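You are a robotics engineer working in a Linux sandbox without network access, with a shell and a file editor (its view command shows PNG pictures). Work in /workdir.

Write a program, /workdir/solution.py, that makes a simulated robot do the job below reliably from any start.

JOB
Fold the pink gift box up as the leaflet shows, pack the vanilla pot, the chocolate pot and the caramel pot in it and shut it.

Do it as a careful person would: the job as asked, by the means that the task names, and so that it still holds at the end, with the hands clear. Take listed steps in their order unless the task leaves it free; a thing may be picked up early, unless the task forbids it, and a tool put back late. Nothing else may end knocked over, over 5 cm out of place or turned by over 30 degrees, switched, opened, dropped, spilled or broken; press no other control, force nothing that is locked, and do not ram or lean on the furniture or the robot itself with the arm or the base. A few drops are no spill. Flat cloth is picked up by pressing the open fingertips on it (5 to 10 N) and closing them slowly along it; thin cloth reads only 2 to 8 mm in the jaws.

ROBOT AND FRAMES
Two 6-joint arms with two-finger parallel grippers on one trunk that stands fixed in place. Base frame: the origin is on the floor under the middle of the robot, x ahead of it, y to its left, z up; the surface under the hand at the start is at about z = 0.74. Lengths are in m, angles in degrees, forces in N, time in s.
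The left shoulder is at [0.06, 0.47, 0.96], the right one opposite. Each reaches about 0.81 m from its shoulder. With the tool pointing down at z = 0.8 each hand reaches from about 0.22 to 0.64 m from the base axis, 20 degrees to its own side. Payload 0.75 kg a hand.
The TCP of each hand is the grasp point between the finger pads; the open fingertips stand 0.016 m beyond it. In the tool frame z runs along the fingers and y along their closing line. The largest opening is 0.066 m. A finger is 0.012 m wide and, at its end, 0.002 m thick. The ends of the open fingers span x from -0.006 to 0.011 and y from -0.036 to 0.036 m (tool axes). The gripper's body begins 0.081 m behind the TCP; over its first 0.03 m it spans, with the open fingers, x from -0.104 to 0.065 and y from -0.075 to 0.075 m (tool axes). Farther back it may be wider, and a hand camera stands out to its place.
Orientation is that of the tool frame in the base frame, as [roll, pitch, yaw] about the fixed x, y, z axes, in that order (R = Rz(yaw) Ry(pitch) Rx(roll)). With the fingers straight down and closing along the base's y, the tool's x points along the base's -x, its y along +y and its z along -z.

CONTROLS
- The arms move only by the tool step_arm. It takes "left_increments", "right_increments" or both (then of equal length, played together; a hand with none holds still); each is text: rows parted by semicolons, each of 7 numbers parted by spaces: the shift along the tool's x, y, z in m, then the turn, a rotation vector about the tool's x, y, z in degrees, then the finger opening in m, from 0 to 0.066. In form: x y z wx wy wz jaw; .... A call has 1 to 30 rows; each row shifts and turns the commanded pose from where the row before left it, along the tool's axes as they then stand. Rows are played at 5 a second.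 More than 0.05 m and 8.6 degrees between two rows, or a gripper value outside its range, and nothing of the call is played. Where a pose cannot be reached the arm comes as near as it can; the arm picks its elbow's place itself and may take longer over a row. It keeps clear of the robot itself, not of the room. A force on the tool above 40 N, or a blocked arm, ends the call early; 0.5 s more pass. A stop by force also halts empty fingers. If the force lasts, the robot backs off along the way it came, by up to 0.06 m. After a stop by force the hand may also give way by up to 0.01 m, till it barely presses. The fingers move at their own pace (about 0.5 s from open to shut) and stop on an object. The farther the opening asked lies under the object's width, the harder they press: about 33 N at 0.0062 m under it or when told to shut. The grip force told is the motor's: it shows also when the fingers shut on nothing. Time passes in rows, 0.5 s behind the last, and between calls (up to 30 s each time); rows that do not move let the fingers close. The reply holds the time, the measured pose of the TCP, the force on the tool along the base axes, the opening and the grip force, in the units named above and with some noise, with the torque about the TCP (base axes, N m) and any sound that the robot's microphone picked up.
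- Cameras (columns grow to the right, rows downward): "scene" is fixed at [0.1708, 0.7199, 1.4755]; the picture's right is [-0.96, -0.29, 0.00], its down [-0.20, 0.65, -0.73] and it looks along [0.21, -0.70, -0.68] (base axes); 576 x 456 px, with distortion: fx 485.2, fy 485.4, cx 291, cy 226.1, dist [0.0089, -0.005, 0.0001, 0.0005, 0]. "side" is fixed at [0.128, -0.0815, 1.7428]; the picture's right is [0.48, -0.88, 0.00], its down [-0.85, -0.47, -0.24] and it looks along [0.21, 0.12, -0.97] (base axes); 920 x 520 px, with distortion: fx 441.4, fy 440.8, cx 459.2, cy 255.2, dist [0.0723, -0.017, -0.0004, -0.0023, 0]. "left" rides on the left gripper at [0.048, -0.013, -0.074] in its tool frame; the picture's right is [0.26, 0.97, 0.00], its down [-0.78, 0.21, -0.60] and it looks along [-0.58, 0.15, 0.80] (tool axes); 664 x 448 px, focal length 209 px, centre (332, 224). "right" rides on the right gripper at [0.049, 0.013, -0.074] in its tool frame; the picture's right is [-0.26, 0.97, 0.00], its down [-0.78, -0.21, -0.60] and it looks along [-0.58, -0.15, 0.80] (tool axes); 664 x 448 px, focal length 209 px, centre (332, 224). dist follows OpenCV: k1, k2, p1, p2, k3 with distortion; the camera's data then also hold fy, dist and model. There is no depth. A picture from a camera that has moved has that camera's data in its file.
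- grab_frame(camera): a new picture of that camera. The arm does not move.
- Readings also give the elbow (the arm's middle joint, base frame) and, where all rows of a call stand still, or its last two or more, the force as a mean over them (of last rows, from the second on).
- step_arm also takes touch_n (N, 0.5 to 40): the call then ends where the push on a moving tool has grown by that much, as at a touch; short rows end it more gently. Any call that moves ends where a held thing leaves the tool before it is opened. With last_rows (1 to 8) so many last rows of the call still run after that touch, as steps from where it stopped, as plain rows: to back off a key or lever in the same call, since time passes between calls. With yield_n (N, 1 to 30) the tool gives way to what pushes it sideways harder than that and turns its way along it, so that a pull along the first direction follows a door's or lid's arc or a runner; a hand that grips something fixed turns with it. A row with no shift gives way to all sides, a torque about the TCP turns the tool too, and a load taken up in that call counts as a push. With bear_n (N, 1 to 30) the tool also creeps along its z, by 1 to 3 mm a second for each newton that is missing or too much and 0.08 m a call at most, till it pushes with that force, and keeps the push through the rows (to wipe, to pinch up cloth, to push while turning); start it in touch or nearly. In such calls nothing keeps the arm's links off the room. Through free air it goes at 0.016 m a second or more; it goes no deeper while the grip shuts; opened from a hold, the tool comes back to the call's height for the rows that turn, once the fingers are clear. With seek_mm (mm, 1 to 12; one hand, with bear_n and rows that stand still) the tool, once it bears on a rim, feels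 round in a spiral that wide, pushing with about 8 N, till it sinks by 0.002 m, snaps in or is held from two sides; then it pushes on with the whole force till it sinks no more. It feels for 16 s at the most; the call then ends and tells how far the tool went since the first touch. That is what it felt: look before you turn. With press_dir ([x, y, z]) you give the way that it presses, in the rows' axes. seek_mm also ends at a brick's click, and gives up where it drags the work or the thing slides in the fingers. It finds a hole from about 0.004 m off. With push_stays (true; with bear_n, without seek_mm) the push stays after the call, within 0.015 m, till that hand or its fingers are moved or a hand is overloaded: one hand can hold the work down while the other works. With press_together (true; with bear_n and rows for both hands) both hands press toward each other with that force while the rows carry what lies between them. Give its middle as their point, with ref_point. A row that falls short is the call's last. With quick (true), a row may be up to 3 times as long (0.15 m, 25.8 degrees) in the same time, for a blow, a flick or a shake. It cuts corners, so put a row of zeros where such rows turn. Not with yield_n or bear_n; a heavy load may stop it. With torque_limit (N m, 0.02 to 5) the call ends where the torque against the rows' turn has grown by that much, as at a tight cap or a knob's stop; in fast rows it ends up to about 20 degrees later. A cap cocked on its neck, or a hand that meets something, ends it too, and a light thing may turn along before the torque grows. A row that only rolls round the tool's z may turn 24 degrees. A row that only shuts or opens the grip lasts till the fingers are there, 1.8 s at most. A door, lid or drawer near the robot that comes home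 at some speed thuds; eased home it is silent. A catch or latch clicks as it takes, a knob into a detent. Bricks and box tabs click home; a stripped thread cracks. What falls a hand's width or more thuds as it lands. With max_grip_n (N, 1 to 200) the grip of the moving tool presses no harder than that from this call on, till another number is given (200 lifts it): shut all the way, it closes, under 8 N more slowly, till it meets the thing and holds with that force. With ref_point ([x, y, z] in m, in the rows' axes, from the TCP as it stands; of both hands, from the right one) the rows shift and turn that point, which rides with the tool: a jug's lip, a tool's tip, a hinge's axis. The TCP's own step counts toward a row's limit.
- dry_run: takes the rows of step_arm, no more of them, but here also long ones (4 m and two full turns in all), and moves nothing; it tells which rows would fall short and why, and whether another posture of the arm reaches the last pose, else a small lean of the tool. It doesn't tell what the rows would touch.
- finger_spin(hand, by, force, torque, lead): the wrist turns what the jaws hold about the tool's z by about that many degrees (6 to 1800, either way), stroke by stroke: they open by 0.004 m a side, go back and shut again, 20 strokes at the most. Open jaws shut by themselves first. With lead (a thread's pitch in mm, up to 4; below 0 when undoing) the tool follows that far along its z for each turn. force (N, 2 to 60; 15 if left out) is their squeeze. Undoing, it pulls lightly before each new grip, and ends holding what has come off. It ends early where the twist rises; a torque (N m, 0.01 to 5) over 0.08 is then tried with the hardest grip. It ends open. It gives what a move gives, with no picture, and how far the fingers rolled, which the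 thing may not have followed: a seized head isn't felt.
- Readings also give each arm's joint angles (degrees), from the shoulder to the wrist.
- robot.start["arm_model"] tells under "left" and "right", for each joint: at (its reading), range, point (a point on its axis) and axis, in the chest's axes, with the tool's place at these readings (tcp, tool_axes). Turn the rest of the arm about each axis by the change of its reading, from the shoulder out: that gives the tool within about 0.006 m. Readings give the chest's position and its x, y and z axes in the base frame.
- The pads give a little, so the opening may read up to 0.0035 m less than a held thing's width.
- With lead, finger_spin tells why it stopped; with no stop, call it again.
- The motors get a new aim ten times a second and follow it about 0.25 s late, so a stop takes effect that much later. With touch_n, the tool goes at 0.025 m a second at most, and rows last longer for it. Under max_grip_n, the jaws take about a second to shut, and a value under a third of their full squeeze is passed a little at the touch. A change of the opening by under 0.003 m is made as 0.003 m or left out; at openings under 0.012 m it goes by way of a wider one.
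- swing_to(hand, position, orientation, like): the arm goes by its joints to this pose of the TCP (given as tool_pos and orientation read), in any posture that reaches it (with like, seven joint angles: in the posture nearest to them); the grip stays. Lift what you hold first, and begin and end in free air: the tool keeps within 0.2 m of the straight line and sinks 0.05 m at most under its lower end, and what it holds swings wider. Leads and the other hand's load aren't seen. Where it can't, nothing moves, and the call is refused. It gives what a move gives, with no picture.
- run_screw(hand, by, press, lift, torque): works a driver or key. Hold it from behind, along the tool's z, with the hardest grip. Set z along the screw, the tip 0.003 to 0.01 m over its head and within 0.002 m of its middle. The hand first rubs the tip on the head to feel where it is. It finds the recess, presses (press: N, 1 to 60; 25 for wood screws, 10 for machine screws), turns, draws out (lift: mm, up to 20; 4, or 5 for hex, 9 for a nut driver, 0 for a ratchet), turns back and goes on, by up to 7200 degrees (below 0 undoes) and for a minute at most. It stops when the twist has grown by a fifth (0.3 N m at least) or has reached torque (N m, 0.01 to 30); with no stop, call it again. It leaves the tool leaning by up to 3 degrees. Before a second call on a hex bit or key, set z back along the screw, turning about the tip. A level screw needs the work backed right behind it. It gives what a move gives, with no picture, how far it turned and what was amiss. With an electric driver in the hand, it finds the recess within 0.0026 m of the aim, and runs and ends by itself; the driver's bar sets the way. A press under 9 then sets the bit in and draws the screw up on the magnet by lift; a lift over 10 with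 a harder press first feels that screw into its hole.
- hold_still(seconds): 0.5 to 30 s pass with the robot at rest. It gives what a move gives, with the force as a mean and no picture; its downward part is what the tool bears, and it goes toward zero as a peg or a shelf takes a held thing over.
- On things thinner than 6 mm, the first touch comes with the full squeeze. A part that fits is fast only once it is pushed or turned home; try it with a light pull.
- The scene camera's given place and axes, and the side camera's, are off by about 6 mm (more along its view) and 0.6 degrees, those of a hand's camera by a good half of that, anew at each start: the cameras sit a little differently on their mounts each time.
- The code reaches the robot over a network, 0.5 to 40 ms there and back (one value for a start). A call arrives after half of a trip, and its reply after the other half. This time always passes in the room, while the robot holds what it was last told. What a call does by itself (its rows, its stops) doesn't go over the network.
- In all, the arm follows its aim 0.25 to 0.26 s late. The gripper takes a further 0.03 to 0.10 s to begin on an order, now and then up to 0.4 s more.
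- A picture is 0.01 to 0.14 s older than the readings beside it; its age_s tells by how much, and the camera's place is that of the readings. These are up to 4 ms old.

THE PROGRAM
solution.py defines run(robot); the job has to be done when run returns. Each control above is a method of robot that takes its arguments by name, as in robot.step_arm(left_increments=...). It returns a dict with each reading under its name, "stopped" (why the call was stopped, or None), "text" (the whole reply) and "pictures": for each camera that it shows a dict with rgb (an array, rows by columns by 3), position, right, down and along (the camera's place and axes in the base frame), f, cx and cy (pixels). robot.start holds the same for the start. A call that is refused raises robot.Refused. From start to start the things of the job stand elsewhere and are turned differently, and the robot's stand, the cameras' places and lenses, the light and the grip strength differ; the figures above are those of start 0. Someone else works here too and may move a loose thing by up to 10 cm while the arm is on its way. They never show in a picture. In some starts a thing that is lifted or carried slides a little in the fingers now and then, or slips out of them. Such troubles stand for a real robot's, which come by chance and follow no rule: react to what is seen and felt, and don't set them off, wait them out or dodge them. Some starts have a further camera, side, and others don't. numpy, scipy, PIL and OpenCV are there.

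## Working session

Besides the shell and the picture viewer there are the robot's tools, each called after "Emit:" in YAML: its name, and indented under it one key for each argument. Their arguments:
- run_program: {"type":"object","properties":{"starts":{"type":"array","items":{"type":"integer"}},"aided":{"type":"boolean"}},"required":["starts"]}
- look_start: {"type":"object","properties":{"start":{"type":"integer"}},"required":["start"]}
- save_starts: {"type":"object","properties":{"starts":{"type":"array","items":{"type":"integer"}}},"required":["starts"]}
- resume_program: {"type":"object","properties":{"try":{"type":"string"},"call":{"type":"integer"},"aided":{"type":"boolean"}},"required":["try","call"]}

Start 0 reads:
clock: 0.0
left_tool_pos: [0.3176, 0.1548, 1.0227]
left_orientation: [179.3, -0.5, 179.8]
left_wrist_force: [-0.2, 0.0, 0.6]
left_torque: [0.02, -0.03, 0.02]
left_gripper_width: 0.066
left_grasp_force: 0.1
left_joint angles: [50.7, 10.1, 0.0, 84.2, 0.0, 86.6, 50.5]
left_elbow: [0.13, 0.3841, 1.245]
right_tool_pos: [0.314, -0.1616, 1.074]
right_orientation: [-179.3, -0.5, -179.8]
right_wrist_force: [-0.2, 0.2, -0.9]
right_torque: [0.04, -0.01, 0.0]
right_gripper_width: 0.066
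right_grasp_force: 0.1
right_joint angles: [50.5, 8.6, 0.0, 76.5, 0.0, 95.8, 50.3]
right_elbow: [0.126, -0.3902, 1.2479]
chest position: [-0.0, -0.0001, 0.96]
chest axes: [[1.0, 0.0, 0.0], [0.0, 1.0, 0.0], [0.0, 0.0, 1.0]]
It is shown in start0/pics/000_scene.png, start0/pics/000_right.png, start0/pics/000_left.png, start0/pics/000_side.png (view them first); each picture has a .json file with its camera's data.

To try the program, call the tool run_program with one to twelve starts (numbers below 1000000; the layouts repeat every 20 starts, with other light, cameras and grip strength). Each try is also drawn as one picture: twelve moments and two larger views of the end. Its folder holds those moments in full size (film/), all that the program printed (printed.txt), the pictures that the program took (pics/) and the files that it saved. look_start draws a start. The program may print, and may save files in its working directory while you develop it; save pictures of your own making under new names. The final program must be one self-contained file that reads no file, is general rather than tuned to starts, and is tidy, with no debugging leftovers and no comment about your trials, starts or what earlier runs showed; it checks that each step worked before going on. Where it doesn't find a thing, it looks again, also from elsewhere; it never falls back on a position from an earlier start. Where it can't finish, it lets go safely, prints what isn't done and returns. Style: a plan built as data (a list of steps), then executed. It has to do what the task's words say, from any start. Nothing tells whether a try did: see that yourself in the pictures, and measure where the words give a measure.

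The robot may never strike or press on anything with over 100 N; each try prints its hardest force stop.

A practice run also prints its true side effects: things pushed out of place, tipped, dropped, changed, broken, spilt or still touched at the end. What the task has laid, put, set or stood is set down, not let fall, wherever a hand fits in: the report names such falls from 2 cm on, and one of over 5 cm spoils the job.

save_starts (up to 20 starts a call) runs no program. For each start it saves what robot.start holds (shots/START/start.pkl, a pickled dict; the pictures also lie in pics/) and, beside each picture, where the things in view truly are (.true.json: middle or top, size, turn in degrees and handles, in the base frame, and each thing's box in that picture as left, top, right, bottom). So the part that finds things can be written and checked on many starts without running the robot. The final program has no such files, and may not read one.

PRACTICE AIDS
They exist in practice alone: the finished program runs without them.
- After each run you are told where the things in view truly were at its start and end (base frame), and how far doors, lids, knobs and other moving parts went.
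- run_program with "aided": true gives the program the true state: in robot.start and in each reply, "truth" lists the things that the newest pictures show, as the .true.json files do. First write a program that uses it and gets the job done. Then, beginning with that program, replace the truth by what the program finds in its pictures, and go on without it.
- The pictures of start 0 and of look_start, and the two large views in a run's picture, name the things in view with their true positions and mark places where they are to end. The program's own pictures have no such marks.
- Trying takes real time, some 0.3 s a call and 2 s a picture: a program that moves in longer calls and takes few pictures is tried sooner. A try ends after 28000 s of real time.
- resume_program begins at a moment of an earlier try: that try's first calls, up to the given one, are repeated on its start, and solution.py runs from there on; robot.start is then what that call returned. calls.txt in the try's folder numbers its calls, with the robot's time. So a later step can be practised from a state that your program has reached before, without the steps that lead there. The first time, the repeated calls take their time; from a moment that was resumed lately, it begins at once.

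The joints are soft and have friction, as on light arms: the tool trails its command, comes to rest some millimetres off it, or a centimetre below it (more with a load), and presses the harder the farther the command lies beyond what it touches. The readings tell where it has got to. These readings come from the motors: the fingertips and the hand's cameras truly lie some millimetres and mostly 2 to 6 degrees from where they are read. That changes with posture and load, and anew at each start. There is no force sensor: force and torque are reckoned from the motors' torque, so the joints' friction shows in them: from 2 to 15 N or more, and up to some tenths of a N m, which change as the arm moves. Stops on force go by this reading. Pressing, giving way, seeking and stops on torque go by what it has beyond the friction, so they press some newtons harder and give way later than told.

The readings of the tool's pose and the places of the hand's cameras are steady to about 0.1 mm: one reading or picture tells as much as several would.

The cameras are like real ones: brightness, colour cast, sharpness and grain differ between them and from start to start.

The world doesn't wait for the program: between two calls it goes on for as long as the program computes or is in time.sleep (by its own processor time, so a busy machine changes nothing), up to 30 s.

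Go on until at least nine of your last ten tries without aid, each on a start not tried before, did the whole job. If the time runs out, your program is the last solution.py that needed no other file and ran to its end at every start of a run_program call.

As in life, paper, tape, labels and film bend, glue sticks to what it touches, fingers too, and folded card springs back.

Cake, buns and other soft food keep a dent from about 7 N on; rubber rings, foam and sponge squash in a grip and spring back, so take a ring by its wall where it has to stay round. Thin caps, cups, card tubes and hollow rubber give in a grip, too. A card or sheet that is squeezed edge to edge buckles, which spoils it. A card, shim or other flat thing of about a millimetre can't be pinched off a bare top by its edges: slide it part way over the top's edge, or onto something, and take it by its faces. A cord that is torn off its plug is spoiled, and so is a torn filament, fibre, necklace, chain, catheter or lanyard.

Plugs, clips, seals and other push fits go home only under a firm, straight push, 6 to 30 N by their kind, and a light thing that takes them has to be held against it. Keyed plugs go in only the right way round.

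```bash
cd /workdir; ls -laR . | head -50; for f in start0/pics/*.json; do echo $f; cat $f; echo; done; nproc; free -g; python3 -V; pip list 2>/dev/null
```

```text
.:
total 16
drwxr-xr-x  4 agent agent 4096 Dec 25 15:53 .
drwxr-xr-x 22 root  root  4096 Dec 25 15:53 ..
drwxr-xr-x  2 agent agent 4096 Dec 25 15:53 pics
drwxr-xr-x  3 agent agent 4096 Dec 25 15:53 start0

./pics:
total 8
drwxr-xr-x 2 agent agent 4096 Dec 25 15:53 .
drwxr-xr-x 4 agent agent 4096 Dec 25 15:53 ..

./start0:
total 12
drwxr-xr-x 3 agent agent 4096 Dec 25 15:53 .
drwxr-xr-x 4 agent agent 4096 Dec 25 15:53 ..
drwxr-xr-x 2 agent agent 4096 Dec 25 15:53 pics

./start0/pics:
total 2068
drwxr-xr-x 2 agent agent   4096 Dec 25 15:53 .
drwxr-xr-x 3 agent agent   4096 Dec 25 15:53 ..
-rw-r--r-- 1 agent agent    197 Jan  1  1970 000_left.json
-rw-r--r-- 1 agent agent 496545 Jan  1  1970 000_left.png
-rw-r--r-- 1 agent agent    199 Jan  1  1970 000_right.json
-rw-r--r-- 1 agent agent 453634 Jan  1  1970 000_right.png
-rw-r--r-- 1 agent agent    276 Jan  1  1970 000_scene.json
-rw-r--r-- 1 agent agent 370920 Jan  1  1970 000_scene.png
-rw-r--r-- 1 agent agent    276 Jan  1  1970 000_side.json
-rw-r--r-- 1 agent agent 765944 Jan  1  1970 000_side.png
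start0/pics/000_left.json
{"position": [0.269, 0.1412, 1.0966], "right": [-0.2534, 0.9673, 0.0157], "down": [0.7808, 0.1949, 0.5937], "along": [0.5712, 0.1628, -0.8046], "f": 209.4, "cx": 332.0, "cy": 224.0, "age_s": 0.029}
start0/pics/000_right.json
{"position": [0.2654, -0.148, 1.1477], "right": [0.2521, 0.9677, -0.011], "down": [0.7802, -0.1965, 0.5939], "along": [0.5726, -0.1583, -0.8045], "f": 209.4, "cx": 332.0, "cy": 224.0, "age_s": 0.046}
start0/pics/000_scene.json
{"position": [0.1708, 0.7199, 1.4755], "right": [-0.9557, -0.2944, 0.0], "down": [-0.2013, 0.6536, -0.7296], "along": [0.2148, -0.6973, -0.6839], "f": 485.2, "cx": 291.0, "cy": 226.1, "fy": 485.4, "dist": [0.0089, -0.005, 0.0001, 0.0005, 0], "model": "radial", "age_s": 0.027}
start0/pics/000_side.json
{"position": [0.128, -0.0815, 1.7428], "right": [0.4834, -0.8754, 0.0], "down": [-0.849, -0.4688, -0.2439], "along": [0.2135, 0.1179, -0.9698], "f": 441.4, "cx": 459.2, "cy": 255.2, "fy": 440.8, "dist": [0.0723, -0.017, -0.0004, -0.0023, 0], "model": "radial", "age_s": 0.042}
2
               total        used        free      shared  buff/cache   available
Mem:               3           0           3           0           0           3
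Swap:              0           0           0
Python 3.13.15
```

View /workdir/start0/pics/000_scene.png

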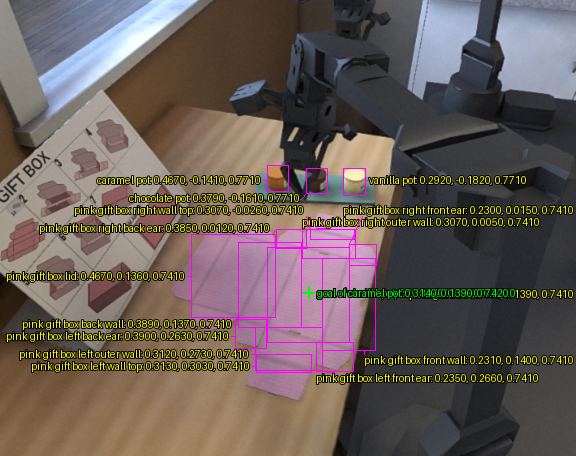

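View /workdir/start0/pics/000_side.png

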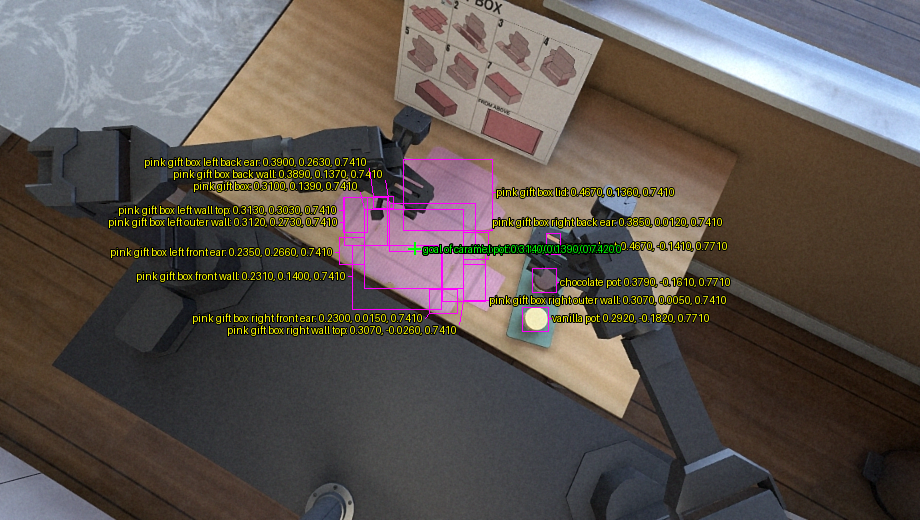

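View /workdir/start0/pics/000_left.png

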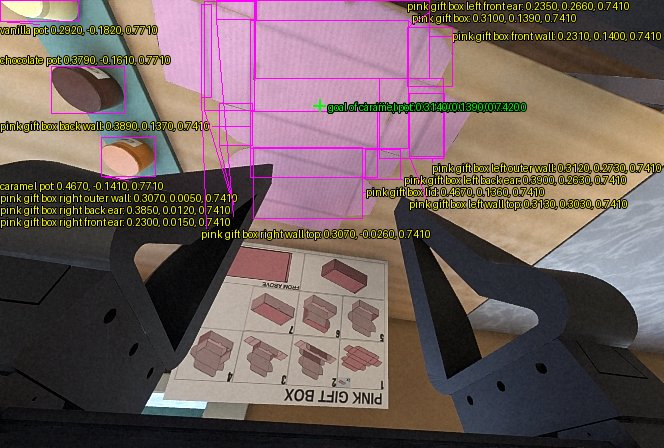

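View /workdir/start0/pics/000_right.png

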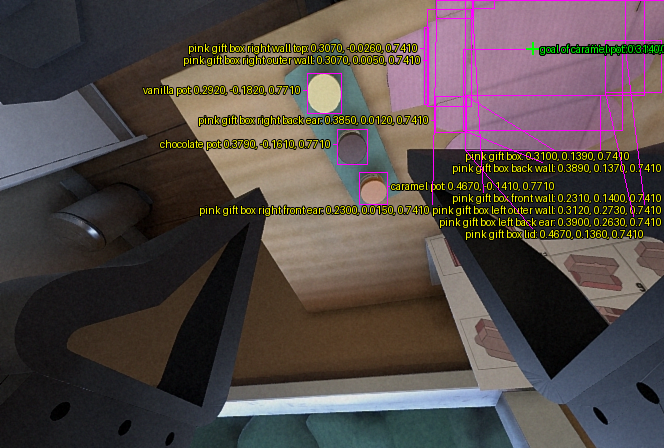

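Emit:
save_starts:
  starts: [0,1,2,3,4,5,6,7,8,9,10,11,12,13,14,15,16,17,18,19]

```text
shots/0: start.pkl, pics/000_scene.true.json, pics/000_right.true.json, pics/000_left.true.json, pics/000_side.true.json
shots/1: start.pkl, pics/000_scene.true.json, pics/000_right.true.json, pics/000_left.true.json, pics/000_side.true.json
shots/2: start.pkl, pics/000_scene.true.json, pics/000_right.true.json, pics/000_left.true.json, pics/000_side.true.json
shots/3: start.pkl, pics/000_scene.true.json, pics/000_right.true.json, pics/000_left.true.json, pics/000_side.true.json
shots/4: start.pkl, pics/000_scene.true.json, pics/000_right.true.json, pics/000_left.true.json, pics/000_side.true.json
shots/5: start.pkl, pics/000_scene.true.json, pics/000_right.true.json, pics/000_left.true.json, pics/000_side.true.json
shots/6: start.pkl, pics/000_scene.true.json, pics/000_right.true.json, pics/000_left.true.json, pics/000_side.true.json
shots/7: start.pkl, pics/000_scene.true.json, pics/000_right.true.json, pics/000_left.true.json, pics/000_side.true.json
shots/8: start.pkl, pics/000_scene.true.json, pics/000_right.true.json, pics/000_left.true.json, pics/000_side.true.json
shots/9: start.pkl, pics/000_scene.true.json, pics/000_right.true.json, pics/000_left.true.json, pics/000_side.true.json
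shots/10: start.pkl, pics/000_scene.true.json, pics/000_right.true.json, pics/000_left.true.json, pics/000_side.true.json
shots/11: start.pkl, pics/000_scene.true.json, pics/000_right.true.json, pics/000_left.true.json, pics/000_side.true.json
shots/12: start.pkl, pics/000_scene.true.json, pics/000_right.true.json, pics/000_left.true.json, pics/000_side.true.json
shots/13: start.pkl, pics/000_scene.true.json, pics/000_right.true.json, pics/000_left.true.json, pics/000_side.true.json
shots/14: start.pkl, pics/000_scene.true.json, pics/000_right.true.json, pics/000_left.true.json, pics/000_side.true.json
shots/15: start.pkl, pics/000_scene.true.json, pics/000_right.true.json, pics/000_left.true.json, pics/000_side.true.json
shots/16: start.pkl, pics/000_scene.true.json, pics/000_right.true.json, pics/000_left.true.json, pics/000_side.true.json
shots/17: start.pkl, pics/000_scene.true.json, pics/000_right.true.json, pics/000_left.true.json, pics/000_side.true.json
shots/18: start.pkl, pics/000_scene.true.json, pics/000_right.true.json, pics/000_left.true.json, pics/000_side.true.json
shots/19: start.pkl, pics/000_scene.true.json, pics/000_right.true.json, pics/000_left.true.json, pics/000_side.true.json
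```

```bash
cd /workdir; ls -R shots | head -40; python3 -c "
import numpy, scipy, cv2, PIL
print(numpy.__version__, scipy.__version__, cv2.__version__, PIL.__version__)"; python3 -c "import matplotlib" ; python3 -c "import mujoco"
```

```text
shots:
0
1
10
11
12
13
14
15
16
17
18
19
2
3
4
5
6
7
8
9

shots/0:
pics
start.pkl

shots/0/pics:
000_left.json
000_left.png
000_left.true.json
000_right.json
000_right.png
000_right.true.json
000_scene.json
000_scene.png
000_scene.true.json
000_side.json
000_side.png
000_side.true.json

2.3.5 1.16.1 4.12.0 12.3.0Traceback (most recent call last):
  File "<string>", line 1, in <module>
    import matplotlib
ModuleNotFoundError: No module named 'matplotlib'
```

```bash
cd /workdir; cat shots/0/pics/000_scene.true.json; echo; python3 -c "
import pickle
d=pickle.load(open('shots/0/start.pkl','rb'))
for k,v in d.items():
    if k=='pictures':
        for c,p in v.items(): print(c,{a:(b if a!='rgb' else b.shape) for a,b in p.items()})
    else: print(k,repr(v))
"
```

```text
{"time_s": 0.0, "things": [{"name": "pink gift box", "centre": [0.31, 0.139, 0.741], "size": [0.211, 0.102, 0.002], "yaw": -91.0, "tilt": 0, "foot_top_z": [0.74, 0.742], "box": [267, 247, 349, 342]}, {"name": "vanilla pot", "centre": [0.292, -0.182, 0.771], "size": [0.049, 0.049, 0.043], "yaw": -89.0, "tilt": 0, "foot_top_z": [0.75, 0.793], "box": [343, 168, 365, 195]}, {"name": "pink gift box inside", "top": [0.314, 0.139, 0.742], "size": [0.172, 0.076], "yaw": -91.0}, {"name": "chocolate pot", "centre": [0.379, -0.161, 0.771], "size": [0.049, 0.049, 0.043], "yaw": -77.0, "tilt": 0, "foot_top_z": [0.75, 0.793], "box": [306, 168, 327, 193]}, {"name": "caramel pot", "centre": [0.467, -0.141, 0.771], "size": [0.049, 0.049, 0.043], "yaw": -65.0, "tilt": 0, "foot_top_z":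 [0.75, 0.793], "box": [267, 165, 288, 191]}, {"name": "pink gift box back wall", "centre": [0.389, 0.137, 0.741], "moves": "turns", "axis": [-0.02, -1.0, 0.0], "pivot": [0.361, 0.138, 0.741], "now": -0.0, "shut_open": [90.0, 0.0], "box": [238, 242, 301, 327]}, {"name": "pink gift box front wall", "centre": [0.231, 0.14, 0.741], "moves": "turns", "axis": [0.02, 1.0, 0.0], "pivot": [0.259, 0.14, 0.741], "now": 0.0, "shut_open": [90.0, 0.0], "box": [322, 258, 375, 350]}, {"name": "pink gift box left outer wall", "centre": [0.312, 0.273, 0.741], "moves": "turns", "axis": [1.0, -0.02, 0.0], "pivot": [0.312, 0.244, 0.741], "now": -0.0, "shut_open": [90.0, 0.0], "box": [255, 327, 322, 370]}, {"name": "pink gift box left back ear", "centre": [0.39, 0.263, 0.741], "handles": [[0.386, 0.28, 0.741]], "moves": "turns", "axis": [1.0, -0.02, 0.0], "pivot": [0.391, 0.241, 0.741], "now": 0.0, "shut_open": [90.0, 0.0], "box": [235, 319, 266, 348]}, {"name": "pink gift box left front ear", "centre": [0.235, 0.266, 0.741], "handles": [[0.239, 0.282, 0.741]], "moves": "turns", "axis": [1.0, -0.02, 0.0], "pivot": [0.232, 0.244, 0.741], "now": -0.0, "shut_open": [90.0, 0.0], "box": [316, 342, 353, 371]}, {"name": "pink gift box right outer wall", "centre": [0.307, 0.005, 0.741], "moves": "turns", "axis": [-1.0, 0.02, 0.0], "pivot": [0.308, 0.033, 0.741], "now": -0.0, "shut_open": [90.0, 0.0], "box": [302, 229, 355, 258]}, {"name": "pink gift box lid", "centre": [0.467, 0.136, 0.741], "moves": "turns", "axis": [-0.02, -1.0, 0.0], "pivot": [0.417, 0.137, 0.741], "now": -0.0, "shut_open": [90.0, 0.0], "box": [191, 234, 275, 317]}, {"name": "pink gift box left wall top", "centre": [0.313, 0.303, 0.741], "moves": "turns", "axis": [1.0, -0.02, 0.0], "pivot": [0.313, 0.3, 0.741], "now": -0.0, "shut_open":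 [90.0, 0.0], "box": [256, 354, 311, 372]}, {"name": "pink gift box right back ear", "centre": [0.385, 0.012, 0.741], "handles": [[0.381, -0.005, 0.741]], "moves": "turns", "axis": [-1.0, 0.02, 0.0], "pivot": [0.387, 0.034, 0.741], "now": 0.0, "shut_open": [90.0, 0.0], "box": [276, 229, 306, 248]}, {"name": "pink gift box right front ear", "centre": [0.23, 0.015, 0.741], "handles": [[0.234, -0.002, 0.741]], "moves": "turns", "axis": [-1.0, 0.02, 0.0], "pivot": [0.228, 0.037, 0.741], "now": -0.0, "shut_open": [90.0, 0.0], "box": [349, 244, 376, 265]}, {"name": "pink gift box right wall top", "centre": [0.307, -0.026, 0.741], "moves": "turns", "axis": [-1.0, 0.02, 0.0], "pivot": [0.307, -0.023, 0.741], "now": -0.0, "shut_open": [90.0, 0.0], "box": [310, 229, 354, 239]}]}
stopped None
text 'clock: 0.0\nleft_tool_pos: [0.3176, 0.1548, 1.0227]\nleft_orientation: [179.3, -0.5, 179.8]\nleft_wrist_force: [-0.2, 0.0, 0.6]\nleft_torque: [0.02, -0.03, 0.02]\nleft_gripper_width: 0.066\nleft_grasp_force: 0.1\nleft_joint angles: [50.7, 10.1, 0.0, 84.2, 0.0, 86.6, 50.5]\nleft_elbow: [0.13, 0.3841, 1.245]\nright_tool_pos: [0.314, -0.1616, 1.074]\nright_orientation: [-179.3, -0.5, -179.8]\nright_wrist_force: [-0.2, 0.2, -0.9]\nright_torque: [0.04, -0.01, 0.0]\nright_gripper_width: 0.066\nright_grasp_force: 0.1\nright_joint angles: [50.5, 8.6, 0.0, 76.5, 0.0, 95.8, 50.3]\nright_elbow: [0.126, -0.3902, 1.2479]\nchest position: [-0.0, -0.0001, 0.96]\nchest axes: [[1.0, 0.0, 0.0], [0.0, 1.0, 0.0], [0.0, 0.0, 1.0]]'
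clock 0.0
left_tool_pos [0.3176, 0.1548, 1.0227]
left_orientation [179.3, -0.5, 179.8]
left_wrist_force [-0.2, 0.0, 0.6]
left_torque [0.02, -0.03, 0.02]
left_gripper_width 0.066
left_grasp_force 0.1
left_joint angles [50.7, 10.1, 0.0, 84.2, 0.0, 86.6, 50.5]
left_elbow [0.13, 0.3841, 1.245]
right_tool_pos [0.314, -0.1616, 1.074]
right_orientation [-179.3, -0.5, -179.8]
right_wrist_force [-0.2, 0.2, -0.9]
right_torque [0.04, -0.01, 0.0]
right_gripper_width 0.066
right_grasp_force 0.1
right_joint angles [50.5, 8.6, 0.0, 76.5, 0.0, 95.8, 50.3]
right_elbow [0.126, -0.3902, 1.2479]
chest position [-0.0, -0.0001, 0.96]
chest axes [[1.0, 0.0, 0.0], [0.0, 1.0, 0.0], [0.0, 0.0, 1.0]]
scene {'position': array([0.1708, 0.7199, 1.4755]), 'right': array([-0.9557, -0.2944,  0.    ]), 'down': array([-0.2013,  0.6536, -0.7296]), 'along': array([ 0.2148, -0.6973, -0.6839]), 'f': 485.2, 'cx': 291.0, 'cy': 226.1, 'fy': 485.4, 'dist': array([ 0.0089, -0.005 ,  0.0001,  0.0005,  0.    ]), 'model': 'radial', 'age_s': 0.027, 'rgb': (456, 576, 3)}
right {'position': array([ 0.2654, -0.148 ,  1.1477]), 'right': array([ 0.2521,  0.9677, -0.011 ]), 'down': array([ 0.7802, -0.1965,  0.5939]), 'along': array([ 0.5726, -0.1583, -0.8045]), 'f': 209.4, 'cx': 332.0, 'cy': 224.0, 'age_s': 0.046, 'rgb': (448, 664, 3)}
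left {'position': array([0.269 , 0.1412, 1.0966]), 'right': array([-0.2534,  0.9673,  0.0157]), 'down': array([0.7808, 0.1949, 0.5937]), 'along': array([ 0.5712,  0.1628, -0.8046]), 'f': 209.4, 'cx': 332.0, 'cy': 224.0, 'age_s': 0.029, 'rgb': (448, 664, 3)}
side {'position': array([ 0.128 , -0.0815,  1.7428]), 'right': array([ 0.4834, -0.8754,  0.    ]), 'down': array([-0.849 , -0.4688, -0.2439]), 'along': array([ 0.2135,  0.1179, -0.9698]), 'f': 441.4, 'cx': 459.2, 'cy': 255.2, 'fy': 440.8, 'dist': array([ 0.0723, -0.017 , -0.0004, -0.0023,  0.    ]), 'model': 'radial', 'age_s': 0.042, 'rgb': (520, 920, 3)}
arm_model {'left': {'at': [50.74, 10.07, 0.0, 84.25, 0.0, 86.6, 50.52], 'range': [[-175.0, 175.0], [-104.0, 70.0], [0.0, 0.0], [2.0, 178.0], [-175.0, 175.0], [-105.0, 126.0], [-175.0, 175.0]], 'point': [[0.06, 0.47, -0.0481], [0.06, 0.47, 0.0], [0.06, 0.47, 0.0], [0.1303, 0.384, 0.285], [0.2565, 0.2296, 0.2699], [0.3196, 0.1523, 0.2624], [0.3185, 0.1536, 0.1576]], 'axis': [[0.0, 0.0, -1.0], [0.7743, 0.6328, 0.0], [0.0, 0.0, 0.0], [0.7743, 0.6328, 0.0], [-0.631, 0.7721, 0.0753], [0.7743, 0.6328, -0.0001], [0.0103, -0.0124, 0.9999]], 'slides': [False, False, False, False, False, False, False], 'tcp': [0.3176, 0.1548, 0.0626], 'tool_axes': [[-1.0, 0.003, 0.0095], [0.0031, 0.9999, 0.0124], [-0.0095, 0.0124, -0.9999]]}, 'right': {'at': [50.54, 8.58, 0.0, 76.47, -0.03, 95.81, 50.28], 'range': [[-175.0, 175.0], [-104.0, 70.0], [0.0, 0.0], [2.0, 178.0], [-175.0, 175.0], [-105.0, 126.0], [-175.0, 175.0]], 'point': [[0.06, -0.47, -0.048], [0.06, -0.47, 0.0], [0.06, -0.47, 0.0], [0.1259, -0.39, 0.2878], [0.2525, -0.2361, 0.3051], [0.3158, -0.1592, 0.3137], [0.3148, -0.1605, 0.209]], 'axis': [[0.0, 0.0, 1.0], [-0.7721, 0.6355, 0.0], [0.0, 0.0, 0.0], [-0.7721, 0.6355, 0.0], [0.6331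, 0.7692, 0.0864], [-0.7721, 0.6355, -0.0005], [-0.009, -0.0118, -0.9999]], 'slides': [False, False, False, False, False, False, False], 'tcp': [0.3141, -0.1616, 0.114], 'tool_axes': [[-1.0, -0.0038, 0.0083], [-0.0039, 0.9999, -0.0118], [-0.0082, -0.0118, -0.9999]]}}
```

View /workdir/shots/0/pics/000_scene.png

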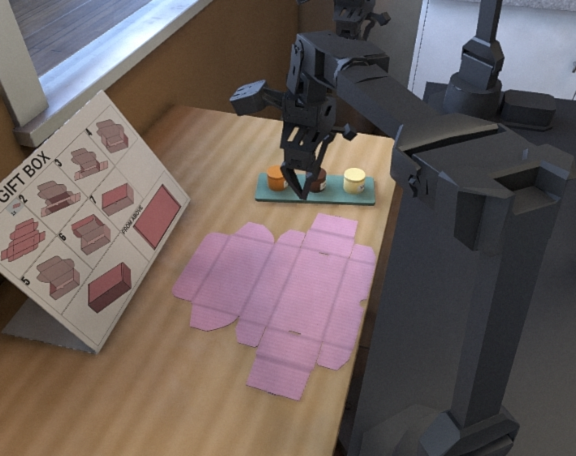

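```bash
cd /workdir; mkdir -p dev; cat > dev/mont.py <<'E'
import cv2, numpy as np, sys
def mont(ims, cols, w=None):
    if w: ims=[cv2.resize(i,(w,int(i.shape[0]*w/i.shape[1])),interpolation=cv2.INTER_AREA if w<i.shape[1] else cv2.INTER_CUBIC) for i in ims]
    H=max(i.shape[0] for i in ims); W=max(i.shape[1] for i in ims)
    rows=(len(ims)+cols-1)//cols
    M=np.zeros((rows*H,cols*W,3),np.uint8)
    for k,i in enumerate(ims):
        r,c=divmod(k,cols); M[r*H:r*H+i.shape[0],c*W:c*W+i.shape[1]]=i
    return M
E
cd dev; python3 -c "
from mont import *
ims=[]
for s in range(20):
    i=cv2.imread(f'../shots/{s}/pics/000_scene.png'); print(s,i.shape); cv2.putText(i,str(s),(5,30),0,1,(0,255,0),2); ims.append(i)
cv2.imwrite('m_scene.png',mont(ims,5,400))
"
cd ..; python3 - <<'E'
import json,pickle,glob
for s in range(20):
    d=pickle.load(open(f'shots/{s}/start.pkl','rb'))
    th={}
    for f in glob.glob(f'shots/{s}/pics/*.true.json'):
        for t in json.load(open(f))['things']: th[t['name']]=t
    b=th['pink gift box']
    print(s,list(d['pictures']),b['centre'],b['size'],b['yaw'],[ (th[n+' pot']['centre'],th[n+' pot']['size'][::2]) for n in ('vanilla','chocolate','caramel') if n+' pot' in th])
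    print('    ',d['pictures']['scene']['position'],d['left_tool_pos'],d['right_tool_pos'],d['chest position'], d['arm_model']['left']['point'][1], [k for k in th if 'pink' not in k and 'pot' not in k], len(th))
E
```

```text
0 (456, 576, 3)
1 (456, 576, 3)
2 (456, 576, 3)
3 (456, 576, 3)
4 (456, 576, 3)
5 (456, 576, 3)
6 (456, 576, 3)
7 (456, 576, 3)
8 (456, 576, 3)
9 (456, 576, 3)
10 (456, 576, 3)
11 (456, 576, 3)
12 (456, 576, 3)
13 (456, 576, 3)
14 (456, 576, 3)
15 (456, 576, 3)
16 (456, 576, 3)
17 (456, 576, 3)
18 (456, 576, 3)
19 (456, 576, 3)
0 ['scene', 'right', 'left', 'side'] [0.31, 0.139, 0.741] [0.211, 0.102, 0.002] -91.0 [([0.292, -0.182, 0.771], [0.049, 0.043]), ([0.379, -0.161, 0.771], [0.049, 0.043]), ([0.467, -0.141, 0.771], [0.049, 0.043])]
     [0.1708 0.7199 1.4755] [0.3176, 0.1548, 1.0227] [0.314, -0.1616, 1.074] [-0.0, -0.0001, 0.96] [0.06, 0.47, 0.0] [] 16
1 ['scene', 'right', 'left', 'side'] [0.33, 0.145, 0.741] [0.211, 0.102, 0.002] -103.0 [([0.313, -0.228, 0.771], [0.049, 0.043]), ([0.392, -0.185, 0.771], [0.049, 0.043]), ([0.471, -0.142, 0.771], [0.049, 0.043])]
     [-0.1527 -0.4588  1.4064] [0.3279, 0.1296, 1.0318] [0.3164, -0.1567, 1.0748] [0.0, -0.0, 0.96] [0.06, 0.47, 0.0] [] 16
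2 ['scene', 'right', 'left', 'side'] [0.315, 0.155, 0.741] [0.211, 0.102, 0.002] -105.0 [([0.318, -0.211, 0.771], [0.049, 0.043]), ([0.396, -0.167, 0.771], [0.049, 0.043]), ([0.474, -0.122, 0.771], [0.049, 0.043])]
     [0.0299 0.859  1.7721] [0.321, 0.1468, 1.0194] [0.3325, -0.1155, 0.9781] [0.0001, -0.0001, 0.9601] [0.06, 0.47, 0.0] [] 16
3 ['scene', 'right', 'left', 'side'] [0.342, 0.165, 0.741] [0.211, 0.102, 0.002] -115.0 [([0.323, -0.186, 0.771], [0.049, 0.043]), ([0.41, -0.164, 0.771], [0.049, 0.043]), ([0.498, -0.142, 0.771], [0.049, 0.043])]
     [-0.1067 -0.4351  1.4242] [0.3304, 0.1248, 1.0346] [0.3706, -0.1911, 1.0033] [0.0001, -0.0, 0.96] [0.06, 0.47, 0.0] [] 16
4 ['scene', 'right', 'left', 'side'] [0.351, 0.177, 0.741] [0.211, 0.102, 0.002] -87.0 [([0.343, -0.139, 0.771], [0.049, 0.043]), ([0.43, -0.16, 0.771], [0.049, 0.043]), ([0.517, -0.182, 0.771], [0.049, 0.043])]
     [0.1309 0.6495 1.4715] [0.3265, 0.1341, 1.047] [0.2654, -0.1135, 1.0678] [0.0001, 0.0001, 0.96] [0.06, 0.47, 0.0] [] 16
5 ['scene', 'right', 'left', 'side'] [0.341, 0.149, 0.741] [0.211, 0.102, 0.002] -95.0 [([0.316, -0.184, 0.771], [0.049, 0.043]), ([0.406, -0.182, 0.771], [0.049, 0.043]), ([0.496, -0.18, 0.771], [0.049, 0.043])]
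     [0.1477 1.009  1.6423] [0.34, 0.0946, 0.9883] [0.2623, -0.1214, 1.0756] [0.0001, 0.0001, 0.96] [0.06, 0.47, 0.0] [] 16
6 ['scene', 'right', 'left', 'side'] [0.35, 0.163, 0.741] [0.211, 0.102, 0.002] -108.0 [([0.341, -0.184, 0.771], [0.049, 0.043]), ([0.428, -0.161, 0.771], [0.049, 0.043]), ([0.515, -0.138, 0.771], [0.049, 0.043])]
     [ 0.7443 -0.364   1.5837] [0.3317, 0.1197, 1.0318] [0.336, -0.1067, 1.047] [-0.0002, 0.0, 0.9601] [0.06, 0.47, 0.0] [] 16
7 ['scene', 'right', 'left', 'side'] [0.346, 0.188, 0.741] [0.211, 0.102, 0.002] -103.0 [([0.355, -0.174, 0.771], [0.049, 0.043]), ([0.445, -0.18, 0.771], [0.049, 0.043]), ([0.535, -0.186, 0.771], [0.049, 0.043])]
     [0.162  1.0845 1.5663] [0.384, 0.163, 0.9747] [0.3256, -0.1354, 0.9998] [-0.0002, -0.0001, 0.9601] [0.06, 0.47, 0.0] [] 16
8 ['scene', 'right', 'left', 'side'] [0.313, 0.146, 0.741] [0.211, 0.102, 0.002] -102.0 [([0.302, -0.168, 0.771], [0.049, 0.043]), ([0.391, -0.183, 0.771], [0.049, 0.043]), ([0.48, -0.198, 0.771], [0.049, 0.043])]
     [ 0.8164 -0.4442  1.4653] [0.2751, 0.0883, 1.0749] [0.36, -0.2108, 1.0402] [0.0001, -0.0, 0.96] [0.06, 0.47, 0.0] [] 16
9 ['scene', 'right', 'left', 'side'] [0.357, 0.144, 0.741] [0.211, 0.102, 0.002] -98.0 [([0.311, -0.142, 0.771], [0.049, 0.043]), ([0.397, -0.166, 0.771], [0.049, 0.043]), ([0.484, -0.19, 0.771], [0.049, 0.043])]
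     [0.2075 0.7521 1.408 ] [0.3321, 0.1182, 0.9813] [0.3057, -0.1768, 1.0749] [-0.0, 0.0, 0.9598] [0.06, 0.47, 0.0] [] 16
10 ['scene', 'right', 'left', 'side'] [0.313, 0.194, 0.741] [0.211, 0.102, 0.002] -77.0 [([0.329, -0.191, 0.771], [0.049, 0.043]), ([0.418, -0.18, 0.771], [0.049, 0.043]), ([0.507, -0.17, 0.771], [0.049, 0.043])]
     [-0.0499 -0.3812  1.4861] [0.3283, 0.13, 1.0282] [0.3716, -0.1895, 1.0254] [0.0001, 0.0, 0.96] [0.06, 0.47, 0.0] [] 16
11 ['scene', 'right', 'left', 'side'] [0.304, 0.18, 0.741] [0.211, 0.102, 0.002] -110.0 [([0.298, -0.179, 0.771], [0.049, 0.043]), ([0.388, -0.176, 0.771], [0.049, 0.043]), ([0.478, -0.173, 0.771], [0.049, 0.043])]
     [0.0081 1.0963 1.5176] [0.3206, 0.1486, 1.0519] [0.3231, -0.142, 1.0033] [0.0001, 0.0001, 0.9598] [0.06, 0.47, 0.0] [] 16
12 ['scene', 'right', 'left', 'side'] [0.332, 0.143, 0.741] [0.211, 0.102, 0.002] -79.0 [([0.33, -0.176, 0.771], [0.049, 0.043]), ([0.42, -0.165, 0.771], [0.049, 0.043]), ([0.509, -0.155, 0.771], [0.049, 0.043])]
     [0.176  0.7575 1.3932] [0.3159, 0.1588, 1.0301] [0.367, -0.1985, 1.0214] [-0.0, 0.0, 0.9601] [0.06, 0.47, 0.0] [] 16
13 ['scene', 'right', 'left', 'side'] [0.334, 0.161, 0.741] [0.211, 0.102, 0.002] -109.0 [([0.351, -0.203, 0.771], [0.049, 0.043]), ([0.438, -0.182, 0.771], [0.049, 0.043]), ([0.526, -0.162, 0.771], [0.049, 0.043])]
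     [-0.0399  1.0061  1.5776] [0.3372, 0.1046, 1.0219] [0.3279, -0.1293, 0.9968] [0.0001, 0.0001, 0.9599] [0.06, 0.47, 0.0] [] 16
14 ['scene', 'right', 'left', 'side'] [0.329, 0.191, 0.741] [0.211, 0.102, 0.002] -113.0 [([0.308, -0.147, 0.771], [0.049, 0.043]), ([0.392, -0.178, 0.771], [0.049, 0.043]), ([0.477, -0.209, 0.771], [0.049, 0.043])]
     [ 0.2182 -0.6273  1.3793] [0.3177, 0.1544, 1.0599] [0.3345, -0.1125, 1.0379] [0.0001, -0.0001, 0.96] [0.06, 0.47, 0.0] [] 16
15 ['scene', 'right', 'left', 'side'] [0.317, 0.161, 0.741] [0.211, 0.102, 0.002] -86.0 [([0.325, -0.169, 0.771], [0.049, 0.043]), ([0.414, -0.175, 0.771], [0.049, 0.043]), ([0.504, -0.181, 0.771], [0.049, 0.043])]
     [-0.1595 -0.3561  1.4052] [0.3749, 0.183, 0.9737] [0.3998, -0.1939, 0.9674] [-0.0, 0.0, 0.96] [0.06, 0.47, 0.0] [] 16
16 ['scene', 'right', 'left', 'side'] [0.309, 0.12, 0.741] [0.211, 0.102, 0.002] -73.0 [([0.349, -0.175, 0.771], [0.049, 0.043]), ([0.439, -0.179, 0.771], [0.049, 0.043]), ([0.529, -0.183, 0.771], [0.049, 0.043])]
     [-0.1518 -0.5115  1.8232] [0.3335, 0.1154, 1.0424] [0.315, -0.1591, 1.0706] [-0.0, -0.0001, 0.96] [0.06, 0.47, 0.0] [] 16
17 ['scene', 'right', 'left', 'side'] [0.353, 0.125, 0.741] [0.211, 0.102, 0.002] -94.0 [([0.333, -0.199, 0.771], [0.049, 0.043]), ([0.416, -0.165, 0.771], [0.049, 0.043]), ([0.499, -0.13, 0.771], [0.049, 0.043])]
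     [-0.1439 -0.3275  1.4743] [0.3407, 0.0911, 0.9673] [0.4043, -0.251, 1.0] [-0.0001, -0.0001, 0.96] [0.06, 0.47, 0.0] [] 16
18 ['scene', 'right', 'left', 'side'] [0.356, 0.171, 0.741] [0.211, 0.102, 0.002] -74.0 [([0.351, -0.174, 0.771], [0.049, 0.043]), ([0.441, -0.164, 0.771], [0.049, 0.043]), ([0.53, -0.153, 0.771], [0.049, 0.043])]
     [-0.0301 -0.2261  1.555 ] [0.321, 0.1468, 1.0046] [0.3206, -0.1479, 1.0277] [0.0001, -0.0001, 0.9598] [0.06, 0.47, 0.0] [] 16
19 ['scene', 'right', 'left', 'side'] [0.352, 0.162, 0.741] [0.211, 0.102, 0.002] -104.0 [([0.304, -0.19, 0.771], [0.049, 0.043]), ([0.389, -0.161, 0.771], [0.049, 0.043]), ([0.474, -0.132, 0.771], [0.049, 0.043])]
     [-0.0451 -0.3627  1.509 ] [0.37, 0.1912, 0.9719] [0.3159, -0.1572, 1.0532] [-0.0001, 0.0001, 0.96] [0.06, 0.47, 0.0] [] 16
```

View /workdir/dev/m_scene.png

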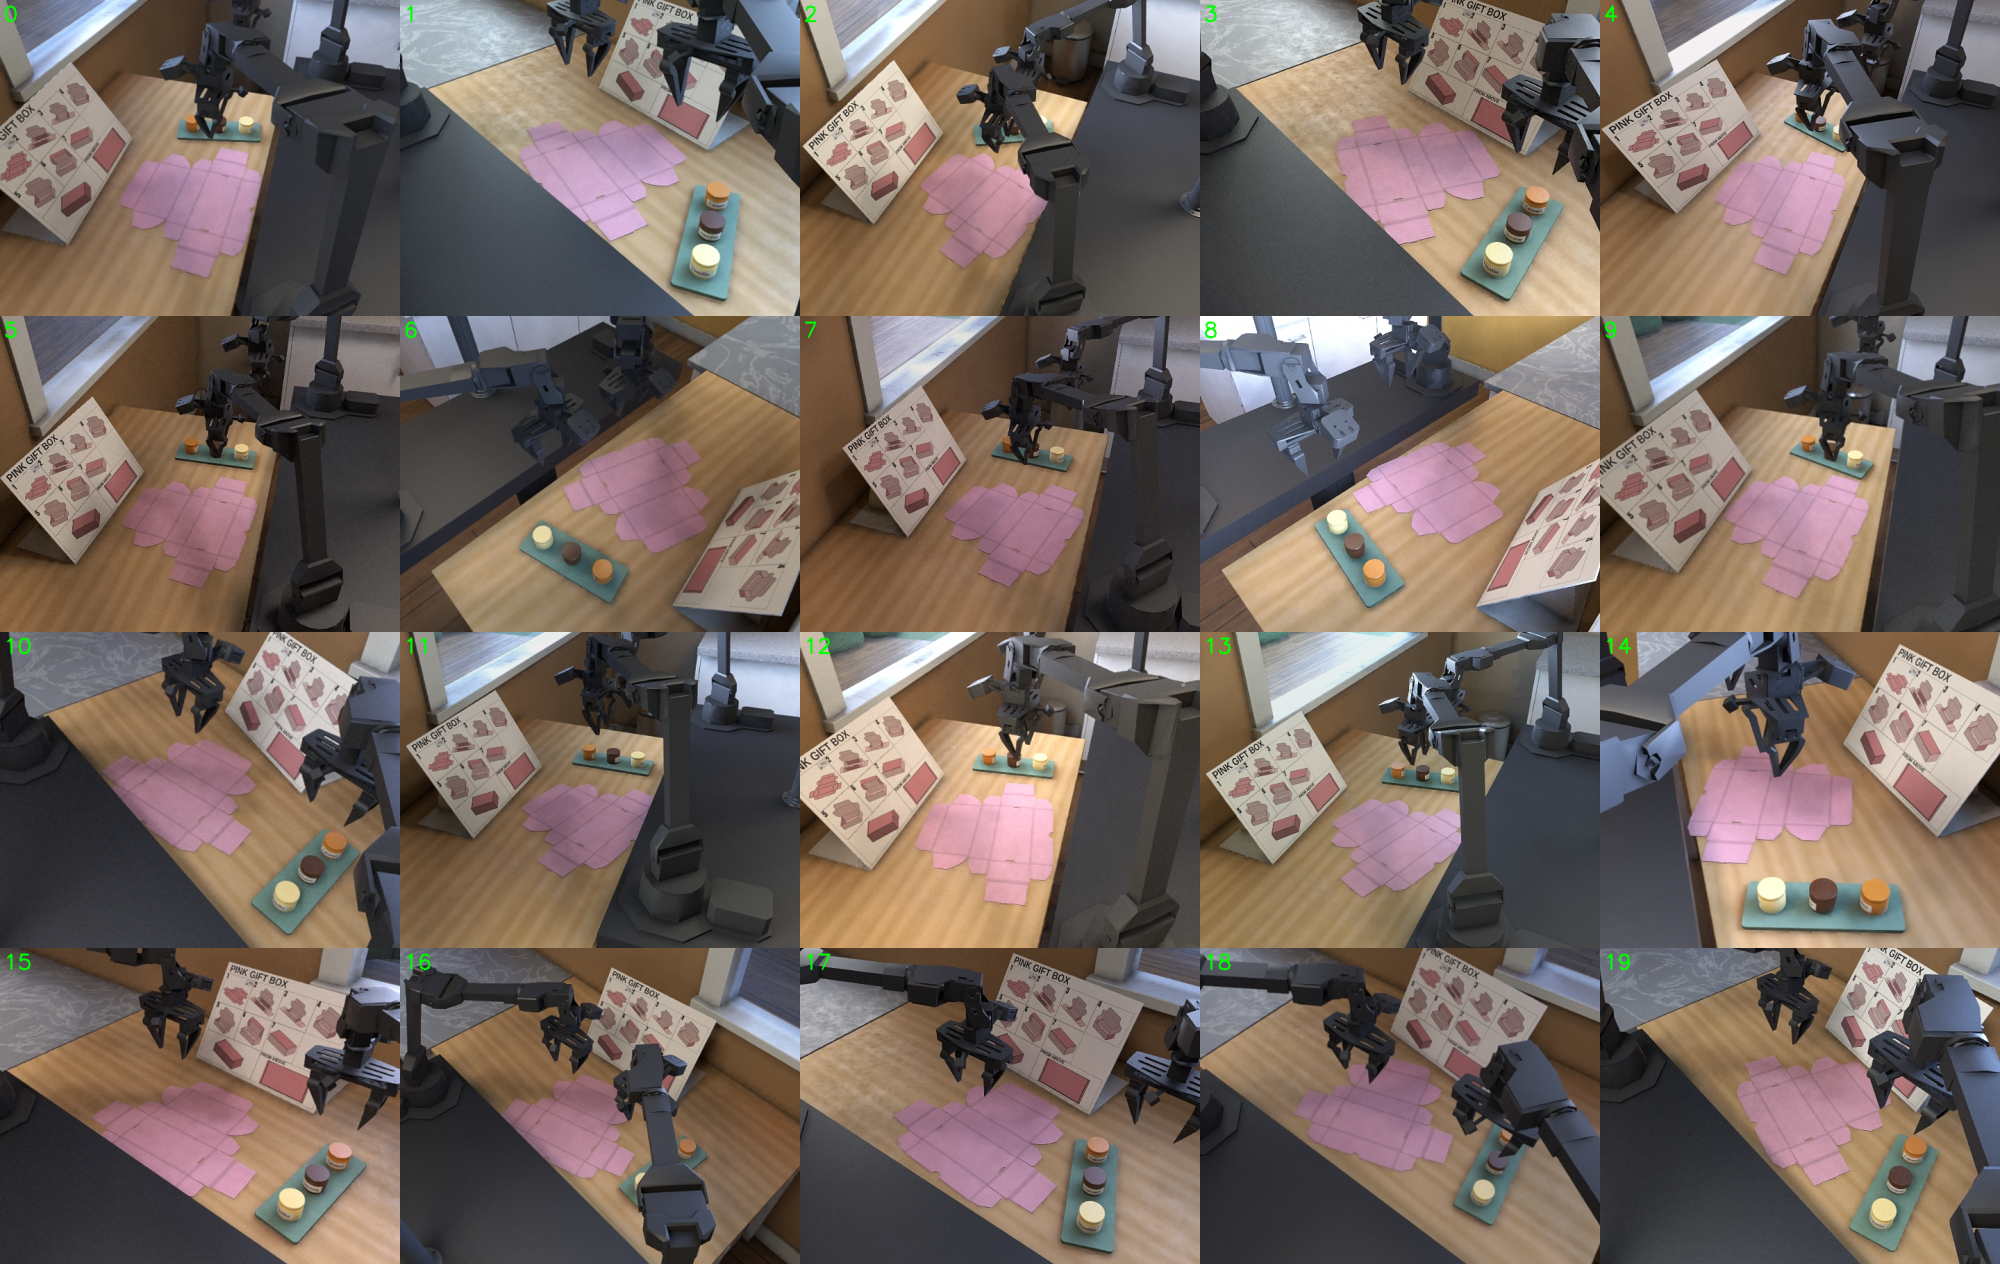

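```bash
cd /workdir/dev; cat > cam.py <<'E'
import numpy as np, cv2, json, pickle, glob
def project(p, P):
    P=np.asarray(P,float); d=P-np.asarray(p['position'])
    z=d@np.asarray(p['along']); x=d@np.asarray(p['right'])/z; y=d@np.asarray(p['down'])/z
    if 'dist' in p:
        k1,k2,p1,p2,k3=p['dist']; r2=x*x+y*y; g=1+k1*r2+k2*r2*r2+k3*r2**3
        x,y=x*g+2*p1*x*y+p2*(r2+2*x*x), y*g+p1*(r2+2*y*y)+2*p2*x*y
    u=p['f']*x+p['cx']; v=p.get('fy',p['f'])*y+p['cy']
    u=np.where(z>0.01,u,-1e4); v=np.where(z>0.01,v,-1e4)
    return np.stack([u,v],-1)
def ortho(p,o,ex,ey,xr,yr,res):
    xs=np.arange(xr[0],xr[1],res); ys=np.arange(yr[0],yr[1],res)
    X,Y=np.meshgrid(xs,ys)
    P=np.asarray(o)+X[...,None]*np.asarray(ex)+Y[...,None]*np.asarray(ey)
    uv=project(p,P).astype(np.float32)
    return cv2.remap(p['rgb'],uv[...,0],uv[...,1],cv2.INTER_CUBIC)
def load(s): return pickle.load(open(f'/workdir/shots/{s}/start.pkl','rb'))
def truth(s):
    th={}
    for f in glob.glob(f'/workdir/shots/{s}/pics/*.true.json'):
        for t in json.load(open(f))['things']: th[t['name']]=t
    return th
def loadpic(path):
    p=json.load(open(path[:-4]+'.json')); p['rgb']=cv2.imread(path)[...,::-1].copy(); return p
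E
python3 - <<'E'
from cam import *
from mont import mont
ims=[]
for s,c in [(1,'scene'),(12,'scene'),(17,'scene'),(14,'scene')]:
    d=load(s); b=truth(s)['pink gift box']; a=np.radians(b['yaw'])
    ex=np.array([np.cos(a),np.sin(a),0]); ey=-np.array([-np.sin(a),np.cos(a),0])
    i=ortho(d['pictures'][c],np.array(b['centre'])+[0,0,0.001],ex,ey,(-.25,.25),(-.28,.14),0.0005)
    ims.append(i[...,::-1])
cv2.imwrite('t.png',mont(ims,2))
E
```

```text
(no output)
```

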